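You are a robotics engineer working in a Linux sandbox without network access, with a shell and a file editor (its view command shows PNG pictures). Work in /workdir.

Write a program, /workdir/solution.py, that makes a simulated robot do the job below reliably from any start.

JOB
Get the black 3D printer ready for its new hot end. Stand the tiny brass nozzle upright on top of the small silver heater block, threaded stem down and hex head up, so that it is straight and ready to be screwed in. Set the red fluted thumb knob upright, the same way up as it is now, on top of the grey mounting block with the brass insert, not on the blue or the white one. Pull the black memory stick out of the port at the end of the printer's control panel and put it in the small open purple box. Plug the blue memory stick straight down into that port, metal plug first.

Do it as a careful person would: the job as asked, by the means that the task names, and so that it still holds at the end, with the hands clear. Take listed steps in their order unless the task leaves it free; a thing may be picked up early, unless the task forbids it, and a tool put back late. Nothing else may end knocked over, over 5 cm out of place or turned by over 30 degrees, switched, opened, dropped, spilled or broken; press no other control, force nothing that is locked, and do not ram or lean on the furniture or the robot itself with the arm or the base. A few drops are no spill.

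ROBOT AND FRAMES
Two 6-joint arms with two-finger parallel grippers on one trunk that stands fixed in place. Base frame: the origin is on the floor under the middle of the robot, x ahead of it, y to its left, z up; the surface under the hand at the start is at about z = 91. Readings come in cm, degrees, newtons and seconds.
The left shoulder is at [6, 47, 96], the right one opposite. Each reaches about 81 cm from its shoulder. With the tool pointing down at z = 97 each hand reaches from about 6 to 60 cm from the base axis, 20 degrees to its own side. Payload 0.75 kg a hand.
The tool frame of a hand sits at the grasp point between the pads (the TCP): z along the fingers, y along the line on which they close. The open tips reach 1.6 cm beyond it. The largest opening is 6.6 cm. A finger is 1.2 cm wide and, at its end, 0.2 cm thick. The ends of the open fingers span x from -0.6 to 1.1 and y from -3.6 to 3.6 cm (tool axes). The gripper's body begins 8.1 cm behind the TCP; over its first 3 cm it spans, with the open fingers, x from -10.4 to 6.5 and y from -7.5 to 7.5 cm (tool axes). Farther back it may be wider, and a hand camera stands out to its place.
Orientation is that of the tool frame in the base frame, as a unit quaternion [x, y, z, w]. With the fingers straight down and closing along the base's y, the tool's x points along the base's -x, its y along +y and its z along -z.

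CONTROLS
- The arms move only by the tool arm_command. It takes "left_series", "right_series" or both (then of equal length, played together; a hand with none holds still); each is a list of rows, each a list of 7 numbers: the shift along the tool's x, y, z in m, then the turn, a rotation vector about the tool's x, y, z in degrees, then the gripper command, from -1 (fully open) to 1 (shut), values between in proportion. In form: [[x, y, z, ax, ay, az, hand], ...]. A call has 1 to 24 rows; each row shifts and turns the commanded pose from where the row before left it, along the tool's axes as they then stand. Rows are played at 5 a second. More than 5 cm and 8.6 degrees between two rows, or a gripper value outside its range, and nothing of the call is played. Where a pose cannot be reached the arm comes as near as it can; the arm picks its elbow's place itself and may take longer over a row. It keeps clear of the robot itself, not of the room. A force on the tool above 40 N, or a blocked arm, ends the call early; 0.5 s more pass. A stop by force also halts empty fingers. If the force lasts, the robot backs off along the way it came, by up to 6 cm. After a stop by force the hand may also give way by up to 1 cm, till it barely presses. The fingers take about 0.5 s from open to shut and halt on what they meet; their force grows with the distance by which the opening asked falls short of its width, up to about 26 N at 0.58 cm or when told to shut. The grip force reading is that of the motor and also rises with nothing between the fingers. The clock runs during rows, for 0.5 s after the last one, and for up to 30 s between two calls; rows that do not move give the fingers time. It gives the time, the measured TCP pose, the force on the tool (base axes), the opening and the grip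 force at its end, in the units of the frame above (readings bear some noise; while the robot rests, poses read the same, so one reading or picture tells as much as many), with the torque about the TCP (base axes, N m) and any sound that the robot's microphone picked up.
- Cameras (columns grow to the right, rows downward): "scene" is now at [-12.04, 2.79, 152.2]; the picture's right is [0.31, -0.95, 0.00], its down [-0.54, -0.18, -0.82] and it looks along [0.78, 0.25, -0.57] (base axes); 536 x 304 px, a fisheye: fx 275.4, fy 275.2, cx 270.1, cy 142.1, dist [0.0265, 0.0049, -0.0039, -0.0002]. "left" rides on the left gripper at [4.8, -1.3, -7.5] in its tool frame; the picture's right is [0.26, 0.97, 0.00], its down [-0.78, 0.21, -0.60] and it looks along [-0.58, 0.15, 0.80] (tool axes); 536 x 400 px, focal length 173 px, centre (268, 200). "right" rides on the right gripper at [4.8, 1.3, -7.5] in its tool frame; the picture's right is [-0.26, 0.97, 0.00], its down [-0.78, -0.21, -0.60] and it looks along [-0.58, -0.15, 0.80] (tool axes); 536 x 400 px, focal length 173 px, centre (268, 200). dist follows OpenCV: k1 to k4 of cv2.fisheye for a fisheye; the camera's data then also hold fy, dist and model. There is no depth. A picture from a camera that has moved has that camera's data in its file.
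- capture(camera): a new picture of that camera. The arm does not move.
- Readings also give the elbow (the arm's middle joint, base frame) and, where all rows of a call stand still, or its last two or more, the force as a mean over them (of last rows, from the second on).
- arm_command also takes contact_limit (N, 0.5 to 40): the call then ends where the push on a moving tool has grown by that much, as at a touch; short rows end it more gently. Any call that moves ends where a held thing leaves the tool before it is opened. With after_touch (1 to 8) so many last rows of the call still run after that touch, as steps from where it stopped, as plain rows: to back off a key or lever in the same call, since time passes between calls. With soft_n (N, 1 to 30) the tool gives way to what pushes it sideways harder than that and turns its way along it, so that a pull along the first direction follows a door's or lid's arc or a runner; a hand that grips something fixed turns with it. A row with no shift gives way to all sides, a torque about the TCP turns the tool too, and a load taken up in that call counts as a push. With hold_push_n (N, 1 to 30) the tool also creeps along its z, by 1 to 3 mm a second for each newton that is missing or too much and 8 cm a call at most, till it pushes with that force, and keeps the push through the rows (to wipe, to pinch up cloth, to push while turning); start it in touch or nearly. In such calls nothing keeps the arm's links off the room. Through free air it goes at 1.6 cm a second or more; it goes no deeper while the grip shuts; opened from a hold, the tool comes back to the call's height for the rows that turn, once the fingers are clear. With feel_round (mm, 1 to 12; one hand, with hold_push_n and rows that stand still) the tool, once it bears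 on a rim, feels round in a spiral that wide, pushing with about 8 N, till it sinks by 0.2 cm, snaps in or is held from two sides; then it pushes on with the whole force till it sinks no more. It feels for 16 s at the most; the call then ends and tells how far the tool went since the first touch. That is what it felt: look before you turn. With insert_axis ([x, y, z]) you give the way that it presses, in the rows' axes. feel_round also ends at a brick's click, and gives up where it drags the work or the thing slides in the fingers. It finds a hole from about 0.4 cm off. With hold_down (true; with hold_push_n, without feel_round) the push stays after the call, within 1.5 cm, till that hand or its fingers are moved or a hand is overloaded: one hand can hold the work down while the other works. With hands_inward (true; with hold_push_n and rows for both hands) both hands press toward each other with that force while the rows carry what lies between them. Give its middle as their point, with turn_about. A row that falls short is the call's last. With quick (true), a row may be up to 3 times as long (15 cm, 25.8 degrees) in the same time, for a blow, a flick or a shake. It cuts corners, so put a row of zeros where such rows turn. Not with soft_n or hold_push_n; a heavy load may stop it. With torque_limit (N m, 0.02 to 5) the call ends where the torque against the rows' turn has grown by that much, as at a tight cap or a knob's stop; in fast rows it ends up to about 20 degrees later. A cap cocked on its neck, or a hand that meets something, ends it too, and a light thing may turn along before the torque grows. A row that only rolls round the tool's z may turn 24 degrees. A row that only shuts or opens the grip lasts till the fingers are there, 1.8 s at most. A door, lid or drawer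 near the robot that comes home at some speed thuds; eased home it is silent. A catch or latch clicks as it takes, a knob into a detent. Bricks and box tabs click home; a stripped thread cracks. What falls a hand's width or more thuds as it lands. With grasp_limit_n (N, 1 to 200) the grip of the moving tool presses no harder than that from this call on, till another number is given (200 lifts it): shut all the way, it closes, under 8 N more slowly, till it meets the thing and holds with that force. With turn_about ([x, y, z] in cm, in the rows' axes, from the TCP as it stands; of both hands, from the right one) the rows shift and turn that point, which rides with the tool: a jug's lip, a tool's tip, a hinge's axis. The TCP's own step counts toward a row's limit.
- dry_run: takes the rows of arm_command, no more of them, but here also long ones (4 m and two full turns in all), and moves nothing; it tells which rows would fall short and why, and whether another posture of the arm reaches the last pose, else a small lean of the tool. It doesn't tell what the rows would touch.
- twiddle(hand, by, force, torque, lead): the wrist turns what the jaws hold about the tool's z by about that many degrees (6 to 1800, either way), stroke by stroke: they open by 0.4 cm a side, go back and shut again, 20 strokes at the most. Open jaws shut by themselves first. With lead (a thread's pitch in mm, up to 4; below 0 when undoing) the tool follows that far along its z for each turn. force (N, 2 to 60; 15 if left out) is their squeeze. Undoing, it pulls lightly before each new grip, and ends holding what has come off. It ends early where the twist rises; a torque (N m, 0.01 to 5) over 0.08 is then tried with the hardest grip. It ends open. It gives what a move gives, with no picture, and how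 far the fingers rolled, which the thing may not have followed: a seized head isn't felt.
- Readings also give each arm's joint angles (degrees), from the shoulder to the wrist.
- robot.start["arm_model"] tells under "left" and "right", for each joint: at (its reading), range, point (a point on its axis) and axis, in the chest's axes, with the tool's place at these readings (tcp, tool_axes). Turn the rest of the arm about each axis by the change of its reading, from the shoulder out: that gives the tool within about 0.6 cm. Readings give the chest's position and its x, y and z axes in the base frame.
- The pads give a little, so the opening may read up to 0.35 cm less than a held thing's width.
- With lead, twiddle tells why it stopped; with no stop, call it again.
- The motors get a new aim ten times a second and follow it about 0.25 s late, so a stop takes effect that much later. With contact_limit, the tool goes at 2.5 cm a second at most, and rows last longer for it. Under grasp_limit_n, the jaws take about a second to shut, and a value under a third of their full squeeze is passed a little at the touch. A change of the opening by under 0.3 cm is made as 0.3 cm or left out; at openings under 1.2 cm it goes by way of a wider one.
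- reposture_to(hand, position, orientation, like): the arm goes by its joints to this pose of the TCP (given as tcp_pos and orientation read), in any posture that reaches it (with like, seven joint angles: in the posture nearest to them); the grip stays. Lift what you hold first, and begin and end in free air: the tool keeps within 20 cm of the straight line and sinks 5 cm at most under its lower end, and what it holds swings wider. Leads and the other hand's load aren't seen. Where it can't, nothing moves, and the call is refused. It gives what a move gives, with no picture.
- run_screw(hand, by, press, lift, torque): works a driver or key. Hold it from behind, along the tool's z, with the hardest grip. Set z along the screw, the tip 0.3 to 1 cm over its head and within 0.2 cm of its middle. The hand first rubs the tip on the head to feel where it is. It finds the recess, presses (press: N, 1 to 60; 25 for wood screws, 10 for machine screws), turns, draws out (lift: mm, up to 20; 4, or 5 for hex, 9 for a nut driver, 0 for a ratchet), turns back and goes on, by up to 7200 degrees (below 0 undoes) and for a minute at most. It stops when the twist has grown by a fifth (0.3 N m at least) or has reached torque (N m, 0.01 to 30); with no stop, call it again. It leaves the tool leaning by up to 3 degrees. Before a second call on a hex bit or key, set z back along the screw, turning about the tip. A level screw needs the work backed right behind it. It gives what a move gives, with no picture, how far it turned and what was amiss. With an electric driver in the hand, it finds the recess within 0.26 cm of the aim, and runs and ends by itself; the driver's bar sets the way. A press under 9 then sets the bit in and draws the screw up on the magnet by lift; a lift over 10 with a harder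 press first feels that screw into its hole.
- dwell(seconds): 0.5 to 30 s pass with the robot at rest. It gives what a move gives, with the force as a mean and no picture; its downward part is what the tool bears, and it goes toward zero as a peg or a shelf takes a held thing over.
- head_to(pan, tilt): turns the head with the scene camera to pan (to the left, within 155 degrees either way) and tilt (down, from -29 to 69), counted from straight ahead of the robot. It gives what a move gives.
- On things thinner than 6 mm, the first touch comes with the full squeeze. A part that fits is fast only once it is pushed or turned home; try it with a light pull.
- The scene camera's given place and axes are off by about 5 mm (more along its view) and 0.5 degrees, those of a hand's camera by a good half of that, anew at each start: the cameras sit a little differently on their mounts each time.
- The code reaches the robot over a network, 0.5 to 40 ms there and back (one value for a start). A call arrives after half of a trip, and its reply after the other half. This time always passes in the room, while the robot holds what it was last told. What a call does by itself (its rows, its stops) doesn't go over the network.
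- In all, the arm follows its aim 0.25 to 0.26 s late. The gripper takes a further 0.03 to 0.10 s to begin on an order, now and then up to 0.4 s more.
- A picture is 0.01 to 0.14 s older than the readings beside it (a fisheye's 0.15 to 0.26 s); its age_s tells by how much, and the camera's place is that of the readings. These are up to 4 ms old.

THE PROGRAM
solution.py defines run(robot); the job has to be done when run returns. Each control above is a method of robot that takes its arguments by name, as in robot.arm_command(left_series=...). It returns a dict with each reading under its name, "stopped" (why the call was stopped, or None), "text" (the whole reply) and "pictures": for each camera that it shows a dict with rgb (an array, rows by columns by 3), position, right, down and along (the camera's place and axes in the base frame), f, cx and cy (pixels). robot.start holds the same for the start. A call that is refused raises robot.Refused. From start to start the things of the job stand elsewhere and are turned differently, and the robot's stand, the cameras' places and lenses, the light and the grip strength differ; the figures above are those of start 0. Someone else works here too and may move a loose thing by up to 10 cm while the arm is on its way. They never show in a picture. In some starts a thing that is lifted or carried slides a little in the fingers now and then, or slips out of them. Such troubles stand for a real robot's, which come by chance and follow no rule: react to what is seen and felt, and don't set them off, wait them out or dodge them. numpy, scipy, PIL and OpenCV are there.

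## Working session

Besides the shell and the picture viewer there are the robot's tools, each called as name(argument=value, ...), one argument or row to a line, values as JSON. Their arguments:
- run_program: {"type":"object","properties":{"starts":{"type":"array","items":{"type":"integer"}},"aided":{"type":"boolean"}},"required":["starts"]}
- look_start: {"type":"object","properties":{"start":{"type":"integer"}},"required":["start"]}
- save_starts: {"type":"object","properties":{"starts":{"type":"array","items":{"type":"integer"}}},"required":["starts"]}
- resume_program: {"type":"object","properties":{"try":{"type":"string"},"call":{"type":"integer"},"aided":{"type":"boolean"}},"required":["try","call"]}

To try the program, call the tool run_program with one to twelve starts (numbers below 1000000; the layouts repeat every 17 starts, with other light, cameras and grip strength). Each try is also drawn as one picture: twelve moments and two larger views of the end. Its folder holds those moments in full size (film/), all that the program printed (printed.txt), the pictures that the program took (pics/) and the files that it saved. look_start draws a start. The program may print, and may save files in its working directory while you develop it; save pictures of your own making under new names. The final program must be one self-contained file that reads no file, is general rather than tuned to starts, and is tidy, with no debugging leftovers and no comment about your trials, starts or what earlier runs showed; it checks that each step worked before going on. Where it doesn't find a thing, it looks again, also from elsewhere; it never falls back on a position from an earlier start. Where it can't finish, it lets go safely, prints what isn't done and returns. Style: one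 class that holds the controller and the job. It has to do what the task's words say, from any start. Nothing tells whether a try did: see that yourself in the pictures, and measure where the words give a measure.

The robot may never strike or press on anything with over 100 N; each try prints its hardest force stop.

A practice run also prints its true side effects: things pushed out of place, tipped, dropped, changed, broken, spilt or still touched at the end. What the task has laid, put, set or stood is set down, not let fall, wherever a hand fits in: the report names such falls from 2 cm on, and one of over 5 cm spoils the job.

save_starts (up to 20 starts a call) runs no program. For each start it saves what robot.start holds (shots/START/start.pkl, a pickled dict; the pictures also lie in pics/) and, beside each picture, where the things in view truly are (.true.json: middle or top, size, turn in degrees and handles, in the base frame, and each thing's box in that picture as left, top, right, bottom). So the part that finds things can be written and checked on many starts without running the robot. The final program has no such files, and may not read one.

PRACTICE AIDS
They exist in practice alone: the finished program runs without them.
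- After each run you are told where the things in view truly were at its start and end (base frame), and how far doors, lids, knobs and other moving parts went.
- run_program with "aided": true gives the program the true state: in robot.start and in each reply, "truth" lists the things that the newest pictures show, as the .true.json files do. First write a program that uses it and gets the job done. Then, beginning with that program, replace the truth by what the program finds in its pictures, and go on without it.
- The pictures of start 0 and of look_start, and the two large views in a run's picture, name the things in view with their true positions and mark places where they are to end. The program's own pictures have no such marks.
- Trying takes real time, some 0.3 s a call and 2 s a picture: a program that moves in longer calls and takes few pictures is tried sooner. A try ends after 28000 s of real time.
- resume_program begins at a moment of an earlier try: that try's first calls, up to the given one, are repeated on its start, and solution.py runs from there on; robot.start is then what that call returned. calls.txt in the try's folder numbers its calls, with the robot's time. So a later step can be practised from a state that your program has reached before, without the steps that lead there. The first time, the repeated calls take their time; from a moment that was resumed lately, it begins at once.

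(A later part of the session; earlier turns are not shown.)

```bash
cd /workdir; cat dev/src/80_job*; cat dev/src/90_main*
```

```text
    # ------------------------------------------------------------ the job

    def survey(self):
        """Find the printer, then look the bench over from above; this also calibrates both arms."""
        printer = self.things["printer"]
        for camera in ("scene", "left", "right"):
            self.study(camera, self.robot.start["pictures"][camera])
        for pan in (0, -25, 25):
            if printer.merit < 0.5:
                self.note(self.robot.head_to(pan=pan, tilt=40))
                self.look("scene")
        if not printer.spot:
            raise RuntimeError("the printer is not in sight")
        for arm in self.arms.values():
            self.park(arm)
        self.note(self.robot.head_to(pan=0, tilt=42))
        self.look("scene")
        for hand, x, y, height, yaw in (("right", 0, 5, 15, -20), ("right", -3, 14, 17, 35),
                                        ("left", 5, 11, 17, 0), ("left", -4, 24, 15, 40), ("left", 8, 27, 15, -35)):
            self.view_from(apply(printer.spot.pose, (x, y, 1)), [self.arms[hand]], height, yaw)

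    def stands(self, thing):
        """Whether a thing is seen to stand upright on the middle of its stand."""
        stand, top = self.things[STANDS[thing.name][0]], STANDS[thing.name][1]
        self.find(thing)
        self.find(stand)
        if not thing.spot:
            return False
        offset = thing.spot.pose[:3, 3] - stand.spot.pose[:3, 3] - top * Z
        return norm(offset[:2]) < 0.45 * stand.reach and abs(offset[2]) < 0.4 and thing.spot.pose[2, 2] > np.cos(8 * DEG)

    def goals_on(self, target, goals):
        self.find(target)
        return on(target.spot.pose, goals)

    def stand(self, thing):
        """Stand a thing upright on its stand."""
        stand, goals = self.things[STANDS[thing.name][0]], upright(STANDS[thing.name][1])
        arm = self.holder(thing) or self.fetch(thing, grips_of(thing.name), lambda: self.goals_on(stand, goals),
                                               self.arms.values())
        self.put(arm, stand, goals)

    def port_grip(self):
        """The arm and the grip that bring a stick to the port most easily, even if it is held askew."""
        grips, obstacles, ways = tail_grips(), self.bodies("blue stick", "black stick"), []
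        for arm in self.arms.values():
            costs = grips.cost + sum(np.minimum(ease(arm, self.seat() @ turn("y", skew * DEG) @ grips.poses,
                                                     grips.width + GAP, obstacles), 30) for skew in (-7, 0, 7))
            ways.append((costs.min(), arm, grips.poses[costs.argmin()]))
        return min(ways, key=lambda way: way[0])[1:]

    def over_port(self, arm, grip):
        """Look at the port, ready to take what is in it."""
        self.open_to(arm, 3.6)
        self.travel(arm, above(arm, self.seat() @ grip, HOVER))
        return self.look(arm.hand)

    def unplug(self, arm, stick, grip):
        """Grip the stick that sits in the port and pull it out."""
        self.over_port(arm, grip)
        self.follow(arm, [above(arm, self.seat() @ grip, LIFT)], 1.2)
        self.close_in(arm, self.seat() @ grip)
        self.grasp(arm, stick, self.seat(), grip, 0.9)
        self.in_port = None
        self.pull(arm)

    def pull(self, arm):
        """Draw the held stick straight up out of the port."""
        tool = self.tool(arm)
        for _ in range(8):
            self.sink(arm, -0.8)
            if self.height_over(arm, tool) > DEPTH + 0.4:
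                return self.rise(arm, tool)
        self.leave_in_port(arm)
        raise RuntimeError("the stick does not come out")

    def leave_in_port(self, arm):
        stick = arm.load.thing
        self.let_go(arm)
        self.in_port, stick.spot = stick.name, None
        self.rise(arm, self.tool(arm))

    def stowed(self, stick):
        """Whether a stick is seen to lie in the box."""
        box, opening = self.things["box"], block(np.linspace(-3, 3, 25), np.linspace(-2, 2, 17), [2.56])
        for yaw in (0, 45) if stick.name != self.in_port else ():
            self.find(box)
            view = self.view_from(apply(box.spot.pose, box.centre), self.arms.values(), 11, yaw, 10)
            if view and box.seen is view:
                points = apply(box.spot.pose, opening)
                clear = in_sight(view, points) & ~hidden(view.screens, view.pose[:3, 3], points, 0.3)
                foreign = ~likeness(sample(view.image, project(view, points)[None]), PAINTS["purple"])[0]
                if np.mean(clear & foreign) > 0.08:
                    self.forget(stick)
                    stick.merit = 1.0
                    return True
        stick.merit = min(stick.merit, 0.5) if stick.spot else 0.0
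        return False

    def stow(self, stick):
        """Pull a stick out of the port and lay it in the box."""
        box, goals, arm = self.things["box"], laid(stick, 0.25, (-12, 0, 12, 168, 180, 192)), self.holder(stick)
        if not arm and (stick.tumbled or stick.failed_grips):
            self.in_port = stick.name if self.sight_port(self.over_port(*self.port_grip())) is None else None
        if not arm and self.in_port:
            self.forget(stick)
            plan = self.plan(stick, self.seat(), tail_grips(), self.goals_on(box, goals), self.arms.values())
            arm, grip = (plan.arm, plan.grip) if plan else self.port_grip()
            self.unplug(arm, stick, grip)
        arm = arm or self.fetch(stick, grips_of(stick.name), lambda: self.goals_on(box, goals), self.arms.values())
        self.put(arm, box, goals)

    def meetings(self, taker, grip):
        """Poses of a stick in the air, over the open bench, at which an arm can take it by a grip."""
        places = apply(self.things["printer"].spot.pose, block((-12, -6, 0), (13, 19, 25, 31, 37), [14]))
        tools = pinch(places, range(0, 360, 30), range(0, 91, 15), 0.9)
        tools = (tools[:, None] @ turn("z", np.array((0, 90, -90)) * DEG)).reshape(-1, 4, 4)
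        joints, before = readings_for(taker, tools), readings_for(taker, tools @ shift(z=-8))
        tools = tools[(effort(taker, joints) < 4) & np.isfinite(effort(taker, before)) & (before[:, 1] < joints[:, 1])]
        costs = ease(taker, tools, np.full(len(tools), 4.4), self.bodies("blue stick"))
        return select(choices(tools @ invert(grip), costs), np.isfinite(costs))

    def hand_over(self, giver, taker, grip, meetings):
        """Pass a stick from one hand to the other."""
        load, stick = giver.load, giver.load.thing

        def sighted():
            self.look(giver.hand)
            stick.spot = place = spot(self.tool(giver) @ load.pose, 0.25, 3)
            self.look(taker.hand)
            stick.spot = None
            return place.pose

        self.look(giver.hand)
        way = self.way_to(giver, meetings)
        self.travel(giver, readings_for(giver, way.goal @ way.grip))
        self.open_to(taker, 4.4)
        self.travel(taker, raised(taker, readings_for(taker, self.tool(giver) @ load.pose @ grip @ shift(z=-8)), 2))
        self.follow(taker, [raised(taker, readings_for(taker, sighted() @ grip @ shift(z=-3.5)), 1.3)], 1.2)
        pose = sighted()
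        self.close_in(taker, pose @ grip)
        self.grasp(taker, stick, pose, grip, 0.9)
        giver.load = None
        self.open_to(giver, load.width + 1.8)
        self.glide(giver, self.tool(giver) @ shift(z=-6))

    def insert(self, arm):
        """Feed the plug into the port and push it home. Where it lands on the rim, see where it truly is and try again."""
        load, aim = arm.load, np.zeros(3)
        for _ in range(8):
            goal = self.hover(arm, self.things["printer"], choices((SEAT @ shift(z=DEPTH))[None]))
            self.follow(arm, [above(arm, goal @ invert(load.pose), LIFT)], 1.2)
            seat = self.sight_port(self.look(arm.hand))
            seat = self.seat() if seat is None else seat
            tool = shift(*aim + DEPTH * Z) @ seat @ invert(load.pose)
            self.settle(arm, tool)
            if self.height_over(arm, tool) > 0.7:
                self.sink(arm, self.height_over(arm, tool) - 0.4)
                self.trim(arm, tool)
            self.sink(arm, self.height_over(arm, tool) + 0.3)
            self.press(arm, 2)
            view = self.look(arm.hand)
            foot = (self.tool(arm) @ load.pose)[:3, 3]
            if foot[2] < seat[2, 3] + 0.65 * DEPTH:
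                return self.push_home(arm)
            aim = (foot - on_level(view, project(view, foot), seat[2, 3] + DEPTH)) * (1, 1, 0)
            self.pull(arm)
        raise RuntimeError("the plug does not go into the port")

    def push_home(self, arm):
        """Push the held stick firmly down, the harder if it still seems high; then ease off and leave it."""
        self.press(arm, 5)
        if (self.tool(arm) @ arm.load.pose)[2, 3] > self.seat()[2, 3] + 0.3:
            self.press(arm, 5)
        self.sink(arm, -0.1)
        self.leave_in_port(arm)

    def plugged(self, stick):
        """Whether a stick is seen to sit in the port, straight and right down."""
        if self.in_port != stick.name:
            return False
        pose = self.sight_plugged(stick)
        if pose is None:
            self.in_port = None
            self.lose(stick, self.seat()[:3, 3])
            return False
        offset = invert(self.seat()) @ pose
        return offset[2, 3] < 0.35 * DEPTH and offset[2, 2] > np.cos(7 * DEG)

    def plug(self, stick):
        """Plug a stick in. The arm that reaches it on the bench hands it to the one that reaches the port."""
        taker, grip = self.port_grip()
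        giver = self.other(taker)
        if self.in_port == stick.name:
            self.unplug(taker, stick, grip)
        elif self.in_port:
            raise LookupError("the port is not free")
        if not taker.load:
            meetings = self.meetings(taker, grip)
            self.park(taker)
            if not giver.load:
                self.fetch(stick, sharing(grips_of(stick.name), giver, taker, grip), lambda: meetings, [giver])
            self.hand_over(giver, taker, grip, meetings)
        self.park(giver)
        return self.insert(taker)

    def attempt(self, action, *things):
        """Run an action. Returns its result, or None after saying what went wrong."""
        try:
            return action(*things)
        except (RuntimeError, ValueError, self.robot.Refused) as trouble:
            print(f"Trouble: {trouble}.")
            return None

    def achieve(self, thing, holds, work):
        """Work on a thing until its step is seen to hold. Returns whether it does."""
        try:
            for count in range(6):
                if not self.holder(thing) and self.attempt(holds, thing):
                    return True
                self.attempt(work, thing)
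                if count % 2:
                    self.attempt(self.unload)
            return not self.holder(thing) and self.attempt(holds, thing)
        except LookupError as trouble:
            print(f"Trouble: {trouble}.")
            self.attempt(self.unload)
            return False

    def run(self):
        steps = (("nozzle", self.stands, self.stand, "stand the nozzle on the heater block"),
                 ("knob", self.stands, self.stand, "set the knob on the grey block"),
                 ("black stick", self.stowed, self.stow, "put the black stick in the box"),
                 ("blue stick", self.plugged, self.plug, "plug the blue stick in"))
        undone = [text for *_, text in steps]
        self.attempt(self.survey)
        for _ in range(2 if self.things["printer"].spot else 0):  # the second round checks that all still holds
            undone = [text for name, holds, work, text in steps if not self.achieve(self.things[name], holds, work)]
            for name in STANDS:
                self.things[name].merit = min(self.things[name].merit, 0.5)
        for arm in self.arms.values():
            self.attempt(self.unload)
            self.attempt(self.park, arm)
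        print("Not done: " + "; ".join(undone) + "." if undone else "The printer is ready.")


def run(robot):
    Job(robot).run()
```

```bash
cd /workdir; cat dev/src/50_see.py dev/src/60_move.py
```

```text
# ---------------------------------------------------------------- the controller and the job


class Job:
    def __init__(self, robot):
        self.robot = robot
        self.arms = {hand: make_arm(robot.start, hand) for hand in ("left", "right")}
        self.things = catalogue()
        self.views = []
        self.in_port = "black stick"
        self.estimate = SimpleNamespace(columns={})
        self.head_mount = unknown_pose((0.5, 0.5, 0.7), 0.6)
        self.grid = np.stack(np.meshgrid(np.arange(15, 85, 0.25), np.arange(-70, 70, 0.25), BENCH,
                                         indexing="ij"), -1)[:, :, 0]
        self.bare = np.zeros(self.grid.shape[:2], bool)
        self.note(robot.start)

    def note(self, reply):
        """Take the readings of a reply. Fingers that have come together have lost their load."""
        for hand, arm in self.arms.items():
            pose = frame(Rotation.from_quat(reply[f"{hand}_orientation"]).as_matrix(), reply[f"{hand}_tcp_pos"])
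            arm.joints = inverse(arm, pose)
            arm.width, arm.force = reply[f"{hand}_grip_width"], np.array(reply[f"{hand}_force"])
        for arm in self.arms.values():
            if arm.load and arm.width < 0.3:
                thing, arm.load = arm.load.thing, None
                self.lose(thing, self.tool(arm)[:3, 3])
                raise RuntimeError(f"the {thing.name} slipped out of the fingers")
        return reply

    def tool(self, arm):
        return true_frames(arm, arm.joints)[-1]

    def other(self, arm):
        return self.arms["left" if arm.hand == "right" else "right"]

    def seat(self):
        return self.things["printer"].spot.pose @ SEAT

    def holder(self, thing):
        return next((arm for arm in self.arms.values() if arm.load and arm.load.thing is thing), None)

    def bodies(self, *but):
        """The solids of everything whose place is known, but for the things named."""
        poses = {name: thing.spot.pose for name, thing in self.things.items() if thing.spot}
        if self.in_port and "printer" in poses:
            poses[self.in_port] = self.seat()
        poses.update({arm.load.thing.name: self.tool(arm) @ arm.load.pose for arm in self.arms.values() if arm.load})
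        return [part for name, pose in poses.items() if name not in but for part in moved(self.things[name].body, pose)]

    def obstacles(self, arm):
        """All that an arm has to keep clear of."""
        return self.bodies(arm.load and arm.load.thing.name) + arm_shape(self.other(arm))

    # ------------------------------------------------------------ seeing

    def look(self, camera):
        return self.study(camera, self.robot.capture(camera=camera)["pictures"][camera])

    def study(self, camera, picture):
        """Find what a picture shows, and improve all estimates by it."""
        view = make_view(camera, picture)
        view.arm = arm = self.arms.get(camera)
        view.mount = arm.errors.mount if arm else self.head_mount
        view.slack = unknown_pose(0.025, 0.06) if arm else unknown_pose(0.2, 0.2)
        view.joints = arm.joints if arm else None
        aim_view(view)
        if self.views:
            self.views[-1].image = None
        self.views.append(view)
        if arm and arm.width > 1.6 and not arm.load:
            self.sight_fingers(view)
        view.screens = [part for one in self.arms.values() for part in arm_shape(one)[:5 if one is arm else None]]
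        if arm and arm.load:
            self.sight_load(view, arm.load)
        for thing in self.things.values():
            if thing.spot:
                self.track(view, thing)
        self.refine(view)
        if any([self.detect(view, thing) for thing in self.things.values()
                if thing.merit < SURE and thing.name != self.in_port and not self.holder(thing)]):
            self.refine(view)
        self.bare |= bare_bench(view, self.grid)
        return view

    def sight_fingers(self, view):
        """The fingers' outline tells how the camera sits on the hand."""
        first = id(view.mount) not in self.estimate.columns
        found = fit(view, fingers_shape(round(view.arm.width, 2))[:2], view.tool, doubt(0.3, 0.3),
                    reaches=(8, 5, 3, 2, 1.5) if first else (3, 1.5))
        if found and found.support > 0.5:
            edges = select(found.edges, found.edges.points[:, 2] > -1.9)
            edges.weight *= 0.25
            view.sightings.append((None, edges))

    @staticmethod
    def sight_load(view, load):
        """See how a held thing sits between the fingers, where it may have slid or turned."""
        pad = view.tool @ shift(*PAD - 0.6 * Z)

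        def fit_from(sunk, angle, length, degrees):
            pose = shift(z=-sunk) @ pad @ turn("y", angle * DEG) @ invert(pad) @ view.tool @ load.pose
            axes = adjoint(shift(*-pose[:3, 3]) @ pad)
            spread = axes @ doubt((length, 0.04, length), (0.4, degrees, 0.4)) @ axes.T + doubt((0, 0, length), 0)
            return fit(view, load.thing.held_shape, pose, spread, view.screens, (3, 2, 1.5))

        found = fit_from(0, 0, 0.04, 1)
        bar = found.support + 0.15 if found else 0.5
        if bar < 1:
            fits = [fit_from(sunk, angle, 0.15, 8) for sunk in (-0.5, 0, 0.4, 0.8) for angle in (0, -15, 15, -32, 32)]
            better = [entry for entry in fits if entry and entry.support > bar]
            found = max(better, key=lambda entry: entry.support, default=found)
        load.seen = found if found and found.support > 0.4 else None
        if load.seen:
            load.pose = invert(view.tool) @ found.pose

    def sight_port(self, view):
        """The pose in which a stick will sit in the port, if the port shows and is empty."""
        screens = view.screens + self.bodies("printer", self.in_port)
        found = fit(view, port_shape(), self.seat(), doubt((0.3, 0.3, 0.01), (0.1, 0.1, 0.5)), screens, (5, 3, 2, 1.5))
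        return found.pose if found and found.score > 0.65 else None

    def sight_plugged(self, stick):
        """The pose of a stick in the port, where it may lean or sit too high, if it shows there."""
        for yaw in (0, 45, -45):
            view = self.view_from(apply(self.seat(), (0, 0, 3)), self.arms.values(), 8, yaw, 35)
            fits = [view and fit(view, stick.shape, shift(z=height) @ self.seat() @ turn("x", lean * DEG),
                                 doubt((0.1, 0.12, 0.15), (3, 3, 3)), self.screens_for(view, stick), (5, 3, 2, 1.5))
                    for height in (0, 0.7) for lean in (0, -6, 6, -12, 12)]
            found = max(filter(None, fits), key=lambda found: found.score - 0.004 * found.strain, default=None)
            if found and found.score > 0.45:
                return found.pose
        return None

    def screens_for(self, view, thing):
        return view.screens + self.bodies(thing.name)

    def track(self, view, thing):
        """Fit a thing where it is expected. One that should show there and does not is forgotten."""
        pose, screens = thing.spot.pose, self.screens_for(view, thing)
        middle, eye = apply(pose, thing.centre), view.pose[:3, 3]
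        if unit(middle - eye) @ view.pose[:3, 2] < 0.45:
            return
        edges, visible = outline(view, thing.shape, pose, screens)
        if visible < 0.45 or len(edges.points) < 10:
            return
        spread, size = expected_doubt(self.estimate, view, thing.spot), scale(view, middle)
        across = view.pose[:3, :2]
        radius = min(1.5 + size * (0.15 + 3 * np.trace(across.T @ spread[:3, :3] @ across) ** 0.5), 30)
        step, _ = slide(view, edges, radius)
        guess = shift(*eye + norm(middle - eye) * sight_line(view, project(view, middle) + step) - middle) @ pose
        found = fit(view, thing.shape, guess, 2 * spread + doubt(0.1, 1), screens)
        clear = visible > 0.85 and size > 5 and thing.name != "printer"
        if not found or found.score < 0.5:
            if clear and not (found and found.score > 0.3):
                self.forget(thing)
            return
        if clear and size > 1.3 * thing.spot.checked_at and found.score < 0.9:
            thing.spot.checked_at = size
            other = match(view, thing, apply(found.pose, thing.centre), thing.spot.ground, screens)
            if other and other.score > found.score + 0.08:
                self.adopt(view, thing, other)
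                return
        self.enter(view, thing, found)

    def forget(self, thing):
        for view in self.views:
            view.sightings = [entry for entry in view.sightings if entry[0] is None or entry[0] is not thing.spot]
        thing.spot, thing.merit = None, 0.0

    def lose(self, thing, point):
        """A thing has fallen from a point, and may lie any way up."""
        self.forget(thing)
        thing.last_place, thing.tumbled, thing.refuted = np.r_[point[:2], BENCH + 1], True, []

    def adopt(self, view, thing, found):
        """Believe from now on that a thing rests where it was matched."""
        for one in [thing] + self.rivals(thing, found.rest):
            self.forget(one)
        thing.spot = spot(found.rest)
        thing.spot.checked_at = scale(view, found.rest[:3, 3])
        thing.spot.ground = apply(found.rest, thing.body[0].points)[:, 2].min()
        self.enter(view, thing, found)

    def enter(self, view, thing, found):
        view.sightings.append((thing.spot, found.edges))
        thing.merit, thing.seen = max(thing.merit, merit(view, thing, found)), view
        if thing.merit >= SURE:
            thing.last_place = apply(thing.spot.pose, thing.centre)

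    def detect(self, view, thing):
        """Search a picture for a thing that lies on the bench."""
        printer, allowed = self.things["printer"], self.grid[..., 0] > 0
        if thing is not printer:
            if not printer.spot:
                return False
            x, y, _ = np.moveaxis(apply(invert(printer.spot.pose), self.grid), -1, 0)
            allowed = (((y > -1.5) & (x < 4)) | (y > 5.5) | (x < -6)) & np.any(
                [norm(self.grid - arm.shoulder) < 76 for arm in self.arms.values()], 0)
        if thing.last_place is not None:
            allowed &= norm(self.grid - thing.last_place) < 28
        screens, best, bar = self.screens_for(view, thing), None, max(thing.merit + 0.03, 0.4)
        for rank, point in enumerate(blobs(view, thing, self.grid, allowed)):
            for found in filter(None, (match(view, thing, point, ground, screens)
                                       for ground in self.grounds(view, thing, point))):
                found.score *= 0.7 ** any(norm((found.rest[:3, 3] - place)[:2]) < 2.5 for place in thing.refuted)
                moved_on = thing.last_place is not None and norm(apply(found.rest, thing.centre) - thing.last_place) > 0.9
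                worth = merit(view, thing, found) * 0.85 ** moved_on
                if worth * 0.95 ** rank > bar and all(one.merit < worth - 0.1 for one in self.rivals(thing, found.rest)):
                    best, bar = found, worth * 0.95 ** rank
        if best:
            self.adopt(view, thing, best)
        return bool(best)

    def grounds(self, view, thing, point):
        """The heights at which a thing that shows at a point may rest: on the bench, or on its stand."""
        name, top = STANDS.get(thing.name, (None, 0))
        stand = self.things.get(name)
        if stand and stand.spot:
            offset = on_level(view, project(view, point), point[2] + top) - stand.spot.pose[:3, 3]
            if norm(offset[:2]) < 1.3 * stand.reach:
                return BENCH + top, BENCH
        return BENCH,

    def rivals(self, thing, pose):
        """The other things that are believed to lie where a thing would at a pose."""
        others = [(rival, apply(rival.spot.pose, rival.centre) - apply(pose, thing.centre))
                  for rival in self.things.values()
                  if rival.spot and rival is not thing and not {rival.name, thing.name} & {"printer", "box"}]
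        return [rival for rival, offset in others
                if norm(offset[:2]) < max(rival.reach, thing.reach) + 0.4 and abs(offset[2]) < 0.75]

    def refine(self, view):
        """Fit all unknowns to all sightings, and drop those of the new view that disagree."""
        def miss(place, edges):
            pixels = project(view, apply(view.tool if place is None else place.pose, edges.points))
            return np.average(np.abs(((edges.pixels - pixels) * edges.normals).sum(1)), weights=edges.weight + 1e-6)

        if not view.sightings:
            return
        tolerance = max(miss(*entry) for entry in view.sightings)
        while tolerance > 1.2:
            adjust(self.views, tolerance)
            tolerance /= 2.5
        self.estimate = adjust(self.views, 0.6)
        view.sightings = [entry for entry in view.sightings if miss(*entry) < 1.0]
        for thing in self.things.values():
            if thing.spot and thing.seen is view and all(place is not thing.spot for place, _ in view.sightings):
                thing.seen = None
                if thing.name != "printer":
                    self.forget(thing)

    # ------------------------------------------------------------ moving

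    def send(self, arm, rows):
        """Play rows; returns why they were stopped, if they were."""
        for first in range(0, len(rows), 24):
            series = {f"{arm.hand}_series": [[*map(float, row), arm.grip] for row in rows[first:first + 24]]}
            reply = self.note(self.robot.arm_command(**series))
            if reply["stopped"]:
                arm.play = np.eye(6)[1]
                return reply["stopped"]
        return None

    def follow(self, arm, path, pace=3.0):
        """Go through joint readings, pace cm a row; returns why the arm stopped, if it did.

        A stretched arm may take its own friction for a blow, so it gets a second go.
        """
        corners = np.array([arm.joints, *path])
        stopped = self.send(arm, self.rows_for(arm, path, pace))
        if stopped and arm.joints[2] < 40 * DEG:
            leg = sweep(np.linspace(corners[:-1], corners[1:], 30), arm.joints).min(0).argmin()
            stopped = self.send(arm, self.rows_for(arm, path[leg:], pace))
        return stopped

    @staticmethod
    def rows_for(arm, path, pace):
        """The rows for a way through joint readings. Each joint is led by its friction band."""
        def command(joints):
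            bearing = 1 + np.multiply.outer(radius_of(arm, joints) / 55 - 1, (0, 1.2, 0, 0, 0, 0))
            return forward(arm, joints + bearing * (arm.play * SLACK - DROOP))

        if np.isnan(path).any():
            raise RuntimeError("the way is out of reach")
        poses, start = [command(arm.joints)], arm.joints
        for goal in path:
            before = arm.play
            arm.play = np.where(np.abs(goal - start) > 0.04 * DEG, np.sign(goal - start), before)
            if arm.play[1] != before[1]:
                poses.append(command(start))
            share = np.linspace(0, 1, 9)[:, None]
            probes = command(start + share * (goal - start))
            steps = np.array([to_twist(invert(a) @ b) for a, b in zip(probes, probes[1:])])
            count = int(8 * max(norm(steps[:, :3]).max() / pace, norm(steps[:, 3:]).max() / (2.2 * pace * DEG))) + 1
            poses += list(command(start + np.linspace(0, 1, count + 1)[1:, None] * (goal - start)))
            start = goal
        rows = [to_twist(invert(a) @ b) / np.repeat((100, DEG), 3) for a, b in zip(poses, poses[1:])]
        return rows + [np.zeros(6)]

    def glide(self, arm, goal, pace=1.2):
        """Move the tool along a straight line."""
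        start = self.tool(arm)
        error = pose_error(start, goal)
        count = int(max(norm(error[:3]) / 2.5, norm(error[3:]) / (10 * DEG))) + 1
        path = readings_for(arm, np.array([nudge(start, error * (k + 1) / count) for k in range(count)]))
        return self.follow(arm, path, pace)

    def settle(self, arm, goal):
        """Bring the hand a little over a tool pose, so that lowering the shoulder alone will take it there."""
        return self.follow(arm, [above(arm, goal, NEAR)], 0.8) or self.trim(arm, goal)

    def trim(self, arm, goal):
        """Correct the other joints until the shoulder's arc leads the fingers, or their load's foot, to a tool pose."""
        joints, point = readings_for(arm, goal), arm.load.pose[:3, 3] if arm.load else PAD
        for _ in range(4):
            frames = true_frames(arm, np.where(np.arange(6) == 1, joints, arm.joints))
            centres, axes = joint_lines(frames)
            rates = np.cross(axes, apply(frames[-1], point) - centres).T
            error = apply(goal, point) - apply(frames[-1], point)
            error -= rates[:, 1] * error[2] / rates[2, 1]
            if norm(error) < (0.08 if arm.load else 0.12):
                break
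            weights = np.array((0.2, 5, 0, 1, 1, 0))
            step = weights * np.linalg.lstsq(rates * weights, error, rcond=1e-3)[0]
            stopped = self.follow(arm, [arm.joints + 0.8 * step * (1, 0, 1, 1, 1, 1)], 0.6)
            if stopped:
                return stopped
        return None

    def sink(self, arm, depth):
        """Lower the hand by the shoulder alone. Returns how far it went."""
        before = apply(self.tool(arm), PAD)[2]
        self.follow(arm, [raised(arm, arm.joints, -depth)], 0.25)
        return before - apply(self.tool(arm), PAD)[2]

    def height_over(self, arm, goal):
        return (apply(self.tool(arm), PAD) - apply(goal, PAD))[2]

    def open_to(self, arm, width):
        arm.grip = float(np.clip(1 - width / 3.3, -1, 1))
        self.send(arm, [np.zeros(6)] * 3)

    def route(self, arm, goal):
        """The shortest of some ways to a posture that leave room all along, or else the roomiest."""
        def around(joints):
            """A posture, and the same lifted, drawn in, tucked away and swung aside."""
            postures = [joints + np.array((0, -lift - fold, fold, 0, 0, 0)) * DEG for lift in (0, 5, 12) for fold in (0, 22)]
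            postures.append(np.r_[joints[0], arm.home[1:5], joints[5]])
            postures = [posture + (swing * DEG, 0, 0, 0, 0, 0) for swing in (0, -14, 14) for posture in postures]
            return [tuple(joints)] + [tuple(posture) for posture in postures[1:] if effort(arm, posture) < np.inf]

        @functools.cache
        def score(start, end):
            joints = np.linspace(start, end, int(sweep(start, end) / 2.5) + 2)
            wanted = np.minimum(2.0, (end_room + 0.1 * sweep(joints[:, None], ends) - 0.3).min(1))
            return min((spare(joints) - wanted).min(), 0.0)

        spare = functools.partial(room, arm, widths=arm.width, obstacles=self.obstacles(arm), floor=BENCH + 1.5)
        ends = np.array([arm.joints, goal])
        end_room = spare(ends)
        ways = [(tuple(arm.joints), out, back, tuple(goal)) for out in around(arm.joints) for back in around(goal)]
        best, best_score = None, -1.5
        for way in sorted(ways, key=lambda way: sweep(way[:-1], way[1:]).sum()):
            legs = (way[:2], way[2:], way[1:3])
            if all(score(*leg) > best_score + 0.05 for leg in legs):
                best, best_score = np.array(list(dict.fromkeys(way))[1:]), min(score(*leg) for leg in legs)
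        return best

    def travel(self, arm, joints):
        """Go to a posture. The other arm makes room if its hand is free."""
        other, way = self.other(arm), self.route(arm, joints)
        if not other.load and (way is None or norm((forward(arm, joints) - forward(other, other.joints))[:3, 3]) < 38):
            self.park(other)
            way = self.route(arm, joints)
        if way is None:
            raise RuntimeError("there is no clear way")
        if self.follow(arm, way):
            raise RuntimeError("the arm met something")

    def park(self, arm):
        if norm(arm.joints - arm.home) > 0.2:
            way = self.route(arm, arm.home)
            if way is None or self.follow(arm, way):
                raise RuntimeError("the arm cannot withdraw")

    def view_from(self, point, arms, height, yaw=0.0, lean=20.0):
        """Look at a point from about height cm, with the hand turned and leaning about as wished."""
        options = []
        for arm in arms:
            bearing = np.arctan2(*(point - arm.shoulder)[1::-1]) / DEG
            yaws, leans = np.arange(-90, 91, 15), np.arange(0, 61, 10)
            wish = (((yaws[:, None] - yaw) / 30) ** 2 + ((leans - lean) / 20) ** 2).ravel()
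            for extra in (0, 4, 9):
                postures = readings_for(arm, pinch([point], bearing + yaws, leans, -height - extra))
                costs = effort(arm, postures) + wish + extra / 4 + 0.004 * sweep(arm.joints, postures)
                options += [(cost, arm, joints) for cost, joints in zip(costs, postures)
                            if np.isfinite(cost) and joints[2] > 35 * DEG]
        solids = self.bodies(*set(self.things) - {"printer"})
        for _, arm, joints in sorted(options, key=lambda option: option[0])[:120]:
            eye = apply(true_frames(arm, joints)[-1], (4.8, 0, -7.5))
            spare = room(arm, joints[None], 6.6, self.bodies(arm.load and arm.load.thing.name), BENCH + 5)
            if spare > 1.5 and not hidden(solids, eye, point[None])[0]:
                if distance(arm_shape(self.other(arm)), np.linspace(eye, point, 8), 20).min() < 14:
                    self.park(self.other(arm))
                if not arm.load:
                    arm.grip = -1.0
                self.travel(arm, joints)
                return self.look(arm.hand)
        return None
```

```bash
cd /workdir; cat dev/src/70_handle.py dev/src/35_bundle.py
```

```text
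    # ------------------------------------------------------------ finding, planning, taking and putting

    def find(self, thing):
        """Make sure where a thing lies: look closely where it seems to be, then all over the bench."""
        if thing.merit >= SURE:
            return
        examined = []
        for wanted in self.search(thing):
            while thing.spot and wanted < thing.merit < SURE and len(examined) < 15:
                place, middle = thing.spot, apply(thing.spot.pose, thing.centre)
                looks = sum(norm(middle - point) < 2.5 for point in examined)
                if looks >= 3 and thing.merit > 0.6:
                    thing.merit = SURE
                elif looks < 3:
                    examined.append(middle)
                    self.view_from(middle, self.arms.values(), 8, (0, 50, -50)[looks])
                if thing.merit < SURE and (looks >= 3 or not thing.spot):
                    thing.refuted.append(place.pose[:3, 3])
                    self.forget(thing)
            if thing.merit >= SURE:
                return
        raise LookupError(f"the {thing.name} is nowhere to be seen")

    def search(self, thing):
        """Look from one place after another. Yields the merit from which a find is worth a closer look."""
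        yield 0.48
        if thing.last_place is not None:
            for yaw in (0, 45):
                self.view_from(thing.last_place, self.arms.values(), 15, yaw)
                yield 0.55
        for arm in self.arms.values():
            self.park(arm)
        self.look("scene")
        yield 0.55
        places = ((1, 4), (-9, 8), (12, 10), (-8, 26), (10, 28), (-10, -8))
        for yaw, (x, y), arm in itertools.product((0, 45, -45), places, self.arms.values()):
            self.view_from(apply(self.things["printer"].spot.pose, (x, y, 1)), [arm], 14, yaw)
            yield 0.55 if yaw == 0 else 0.4

    def plan(self, thing, pose, grips, goals, arms):
        """The easiest arm, grip and goal for taking a thing from a pose to one of the goals, if any."""
        grips, obstacles, plans = fitting(grips, pose), self.bodies(thing.name), []
        tools = pose @ grips.poses
        shunned = sum(4 * np.exp(-norm((tools - failed)[:, :3, :3].reshape(-1, 9)) ** 2) for failed in thing.failed_grips)
        for arm in arms:
            taking = grips.cost + shunned + ease(arm, tools, grips.width + GAP, obstacles, grips.slant)
            live = np.flatnonzero(np.isfinite(taking))
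            taking = taking[live] + 0.004 * sweep(arm.joints, above(arm, tools[live], HOVER))
            way = self.best_goal(arm, select(grips, live), taking, goals, obstacles)
            if way:
                plans.append(SimpleNamespace(arm=arm, thing=thing, **vars(way)))
        return min(plans, key=lambda plan: plan.cost, default=None)

    @staticmethod
    def best_goal(arm, grips, spent, goals, obstacles):
        """The cheapest pair of a grip and a goal. The likeliest are tried first."""
        tools = (goals.poses[:, None] @ grips.poses).reshape(-1, 4, 4)
        known = (goals.cost[:, None] + spent).ravel()
        hopes, best = known + effort(arm, readings_for(arm, tools)), None
        order = np.argsort(hopes)[:min(np.isfinite(hopes).sum(), 4000)]
        for first in range(0, len(order), 100):
            batch = order[first:first + 100]
            if best and best.cost < hopes[batch[0]] + 0.2:
                break
            goal, grip = np.divmod(batch, len(spent))
            costs = known[batch] + ease(arm, tools[batch], grips.width[grip] + GAP, obstacles)
            k = costs.argmin()
            if costs[k] < (best.cost if best else np.inf):
                best = SimpleNamespace(cost=costs[k], grip=grips.poses[grip[k]], width=grips.width[grip[k]],
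                                       slant=grips.slant[grip[k]], goal=goals.poses[goal[k]])
        return best

    def free_places(self):
        """Frames on the bench with nothing around them, the most open and central first."""
        printer = self.things["printer"].spot.pose
        points = self.grid[::8, ::8].reshape(-1, 3)
        leeway = np.minimum(0.25 * cv2.distanceTransform(self.bare.astype(np.uint8), cv2.DIST_L2, 3)[::8, ::8].ravel(),
                            distance(self.bodies(), points + Z) - 1)
        far = np.max([norm(points - arm.shoulder) for arm in self.arms.values()], 0)
        costs = np.where((leeway > 1.5) & (apply(invert(printer), points)[:, 0] > -13),
                         far / 4 + np.maximum(4 - leeway, 0), np.inf)
        places = []
        while np.isfinite(costs).any() and len(places) < 8:
            places.append(shift(*points[costs.argmin()]))
            costs[norm(points - places[-1][:3, 3]) < 5] = np.inf
        return places

    def plan_relay(self, thing, grips, goals, arms):
        """A plan to put a thing down elsewhere on the bench, from where it can go on to its goals."""
        pose, plans = thing.spot.pose, []
        standing = abs(pose[2, 2]) > 0.7 and "stick" not in thing.name
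        for place in self.free_places():
            for yaws in [range(0, 360, 15)] if standing else [[yaw] for yaw in range(0, 360, 45)]:
                stops = choices(place @ turn("z", np.array(yaws) * DEG) @ grounded(thing, pose))
                onward = self.plan(thing, stops.poses[0], grips, goals, arms)
                first = onward and self.plan(thing, pose, grips_of(thing.name), stops, self.arms.values())
                if first:
                    first.cost, first.stops = first.cost + onward.cost + 3, stops
                    plans.append(first)
            if len(plans) >= 4:
                break
        return min(plans, key=lambda plan: plan.cost, default=None)

    def fetch(self, thing, grips, goals, arms):
        """Take a thing into a hand that can bring it to its goals; goals() tells where they now are."""
        watched = None
        for _ in range(8):
            self.find(thing)
            plan = self.plan(thing, thing.spot.pose, grips, goals(), arms)
            relay = self.plan_relay(thing, grips, goals(), arms) if not plan or plan.cost > 9 else None
            plan = min(filter(None, (plan, relay)), key=lambda plan: plan.cost, default=None)
            if not plan:
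                raise LookupError(f"the {thing.name} cannot be reached")
            arm, place, pose = plan.arm, thing.spot, thing.spot.pose
            self.open_to(arm, plan.width + GAP)
            self.travel(arm, above(arm, pose @ plan.grip, HOVER, plan.slant))
            view = self.look(arm.hand)
            if thing.spot is not place or norm(pose_error(pose, place.pose)[:3]) > 1:
                continue
            if thing.seen is not view and watched is None:
                watched, thing.merit = place, 0.5
                continue
            if "stick" not in thing.name and abs(pose[2, 2]) > 0.7:
                plan.grip = invert(place.pose) @ frame(pose[:3, :3], place.pose[:3, 3]) @ plan.grip
            self.follow(arm, [above(arm, place.pose @ plan.grip, LIFT, plan.slant)], 1.2)
            self.look(arm.hand)
            tool = place.pose @ plan.grip
            if thing.spot is not place:
                self.rise(arm, tool, plan.slant)
                continue
            if self.height_over(arm, tool) < LIFT + 1.3:
                self.close_in(arm, tool)
            self.grasp(arm, thing, place.pose, plan.grip, plan.width)
            self.rise(arm, tool, plan.slant)
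            if plan is not relay:
                return arm
            self.put(arm, None, relay.stops)
        raise RuntimeError(f"the {thing.name} could not be taken")

    def close_in(self, arm, tool):
        """Come down to a tool pose, unless something is in the way."""
        blocked = self.settle(arm, tool)
        for short in (0.25, 0, 0):
            depth = self.height_over(arm, tool) - short
            if not blocked and depth > 0.12:
                blocked = self.sink(arm, depth) < depth - 0.5

    def grasp(self, arm, thing, pose, grip, width):
        """Close in on a thing at a pose, shut the fingers and check what they hold."""
        tool = pose @ grip
        blocked = norm(apply(self.tool(arm), PAD) - apply(tool, PAD)) > 0.45
        if not blocked:
            self.open_to(arm, 0)
        if blocked or abs(arm.width - width + 0.1) > 0.35:
            thing.failed_grips.append(tool)
            thing.merit = min(thing.merit, 0.5)
            self.open_to(arm, width + GAP)
            self.glide(arm, shift(z=1) @ self.tool(arm) @ shift(z=-4))
            raise RuntimeError(f"the fingers missed the {thing.name}")
        slid = pose_error(invert(grip), invert(self.tool(arm)) @ pose) * (1, 0, 1, 0, 1, 0)
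        arm.load = SimpleNamespace(thing=thing, pose=nudge(invert(grip), slid), width=width,
                                   rest=grounded(thing, pose), seen=None)
        thing.spot = None

    def rise(self, arm, tool, slant=0.0):
        """Leave a place the way the hand came."""
        lift = max((NEAR if slant else LIFT) - self.height_over(arm, tool), 0.5)
        path = [raised(arm, arm.joints, lift), above(arm, tool, LIFT, slant), above(arm, tool, HOVER, slant)]
        if self.follow(arm, path if slant else path[::2], 1.2):
            raise RuntimeError("the hand is held back")

    def way_to(self, arm, goals):
        """The easiest goal for an arm's load, as it is held."""
        load = arm.load
        way = self.best_goal(arm, choices(invert(load.pose)[None], 0.0, load.width), np.zeros(1), goals,
                             self.bodies(load.thing.name))
        if not way:
            raise RuntimeError(f"the {load.thing.name} cannot be brought to its place as it is held")
        return way

    def hover(self, arm, target, goals):
        """Carry the load over the easiest of its goals, which lie in the frame of a target if one is given.

        Returns that goal.
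        """
        load, watched = arm.load, False
        for _ in range(6):
            if target:
                self.find(target)
            place = target and target.spot
            base = place.pose if target else np.eye(4)
            way = self.way_to(arm, on(base, goals))
            self.travel(arm, above(arm, way.goal @ way.grip, HOVER))
            view = self.look(arm.hand)
            if target and target.spot is place and target.seen is not view and not watched and target.name != "printer":
                watched, target.merit = True, 0.5
            elif not target or target.spot is place and norm(pose_error(way.grip, invert(load.pose))[3:]) < 10 * DEG:
                return shift(*place.pose[:3, 3] - base[:3, 3]) @ way.goal if target else way.goal
        raise RuntimeError(f"the {target.name} does not stay in place")

    def put(self, arm, target, goals):
        """Set the load down at one of its goals, let go and look at it."""
        load, goal = arm.load, self.hover(arm, target, goals)
        place, base = target and target.spot, target and target.spot.pose
        self.follow(arm, [above(arm, goal @ invert(load.pose), LIFT)], 1.2)
        self.look(arm.hand)
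        if target and target.spot is not place:
            self.rise(arm, goal @ invert(load.pose))
            return self.put(arm, target, goals)
        if target:
            goal = shift(*place.pose[:3, 3] - base[:3, 3]) @ goal
        tool = goal @ invert(load.pose)
        self.settle(arm, tool)
        self.lower(arm, tool)
        self.let_go(arm)
        self.rise(arm, self.tool(arm))
        return self.look(arm.hand)

    def lower(self, arm, tool):
        """Come down on a tool pose until the load bears."""
        self.sink(arm, self.height_over(arm, tool) - 0.1)
        for _ in range(5):
            if self.sink(arm, 0.2) < 0.07:
                break

    def press(self, arm, steps):
        """Go on down until so many short steps in a row have only added force, about 2 N each."""
        gains = []
        while len(gains) < steps + 8 and (len(gains) < steps or sum(gains[-steps:]) > 0.1):
            gains.append(self.sink(arm, 0.25))

    def let_go(self, arm):
        load, arm.load = arm.load, None
        thing, pose = load.thing, self.tool(arm) @ load.pose
        self.open_to(arm, load.width + GAP)
        thing.spot, thing.merit = spot(pose, (0.3, 0.3, 0.15), (4, 4, 20)), 0.5
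        thing.last_place, thing.tumbled, thing.refuted, thing.failed_grips = apply(pose, thing.centre), True, [], []

    def unload(self):
        """Put whatever a hand still holds down on the bare bench."""
        for arm in self.arms.values():
            if arm.load:
                thing, headings = arm.load.thing, np.arange(0, 360, 30)
                rests = (laid(thing, 0, headings) if "stick" in thing.name
                         else choices(turn("z", headings * DEG) @ arm.load.rest))
                places = np.array(self.free_places())
                self.put(arm, None, choices((places[:, None] @ rests.poses).reshape(-1, 4, 4),
                                            np.add.outer(0.3 * np.arange(len(places)), rests.cost).ravel()))
# ---------------------------------------------------------------- calibration
# The motors' readings are some degrees off. The errors of the arms and cameras and the
# places of the things are therefore estimated together, from all outlines seen so far.


def unknown(*sigma):
    """Numbers to be estimated, expected to be zero within sigma."""
    return SimpleNamespace(value=np.zeros(len(sigma)), sigma=np.array(sigma, float))


def unknown_pose(length, degrees):
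    return unknown(*np.broadcast_to(length, 3), *np.broadcast_to(degrees, 3) * DEG)


def arm_errors():
    return SimpleNamespace(zero=unknown(*np.array((1, 1, 1, 1.5, 2.5, 3)) * DEG),
                           base=unknown_pose((0.4, 0.3, 0.2), 0.3), mount=unknown_pose((0.2, 0.2, 0.4), 0.35))


def true_base(arm):
    return shift(*arm.shoulder) @ from_twist(arm.errors.base.value) @ shift(*-arm.shoulder)


def true_frames(arm, joints):
    """Where the links and the tool truly are at these readings."""
    base = true_base(arm)
    return [base @ pose for pose in link_frames(arm, joints + arm.errors.zero.value)]


def readings_for(arm, pose):
    """The joint readings at which the tool truly has a pose (or a stack of them)."""
    return inverse(arm, invert(true_base(arm)) @ pose) - arm.errors.zero.value


def aim_view(view):
    """Set a view's pose by the present estimates, and list how each unknown moves it."""
    if view.arm is None:
        view.pose = view.read @ from_twist(view.mount.value) @ from_twist(view.slack.value)
        view.links = [(view.mount, adjoint(view.pose)), (view.slack, adjoint(view.pose))]
        return
    errors = view.arm.errors
    frames = true_frames(view.arm, view.joints)
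    view.tool = frames[-1] @ shift(z=-15) @ from_twist(view.slack.value) @ shift(z=15)
    view.pose = view.tool @ invert(forward(view.arm, view.joints)) @ view.read @ from_twist(view.mount.value)
    points, axes = joint_lines(frames)
    twists = np.hstack([np.cross(points, axes), axes]).T
    view.links = [(view.mount, adjoint(view.pose)), (view.slack, adjoint(view.tool @ shift(z=-15))),
                  (errors.zero, twists), (errors.base, adjoint(shift(*view.arm.shoulder)))]


def spot(pose, length=(5, 5, 0.02), degrees=(0.2, 0.2, 60)):
    """A place at which something rests; checked_at is the scale at which other ways to rest were last tried."""
    return SimpleNamespace(anchor=pose, pose=pose, error=unknown_pose(length, degrees), checked_at=np.inf)


def links_of(view, place):
    """How each unknown moves a place (or, with none, the fingers) as a view's camera sees it."""
    camera = [(item, -rate) for item, rate in view.links]
    return camera[:1] if place is None else camera + [(place.error, adjoint(shift(*place.pose[:3, 3])))]


def adjust(views, tolerance):
    """One Gauss-Newton step over all sightings. Returns the unknowns' columns and covariance."""
    columns, items, terms = {}, [], []
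    for view in views:
        for place, edges in view.sightings:
            links = links_of(view, place)
            for item, _ in links:
                if id(item) not in columns:
                    columns[id(item)] = 6 * len(items) + np.arange(6)
                    items.append(item)
            rates, miss = misfit(view, edges, view.tool if place is None else place.pose, tolerance)
            rates = rates @ np.hstack([rate for _, rate in links])
            terms.append((np.concatenate([columns[id(item)] for item, _ in links]), rates.T @ rates, rates.T @ miss))
    prior = np.ravel([item.sigma for item in items]) ** -2.0
    matrix, pull = np.diag(prior), -prior * np.ravel([item.value for item in items])
    for where, square, linear in terms:
        matrix[np.ix_(where, where)] += square
        pull[where] += linear
    covariance = np.linalg.inv(matrix)
    for item, step in zip(items, (covariance @ pull).reshape(-1, 6)):
        item.value += step
    for view in views:
        aim_view(view)
        for place, _ in view.sightings:
            if place is not None:
                place.pose = nudge(place.anchor, place.error.value)
    return SimpleNamespace(columns=columns, covariance=covariance, items=items)


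def expected_doubt(estimate, view, place):
    """Covariance of a place's pose relative to a view's camera, about the place's origin."""
    to_origin = adjoint(shift(*-place.pose[:3, 3]))
    links = [(item, to_origin @ rate) for item, rate in links_of(view, place)]
    total = sum(rate * item.sigma ** 2 @ rate.T for item, rate in links if id(item) not in estimate.columns)
    known = [(estimate.columns[id(item)], rate) for item, rate in links if id(item) in estimate.columns]
    if known:
        where, rates = (np.hstack(parts) for parts in zip(*known))
        total = total + rates @ estimate.covariance[np.ix_(where, where)] @ rates.T
    return total
```

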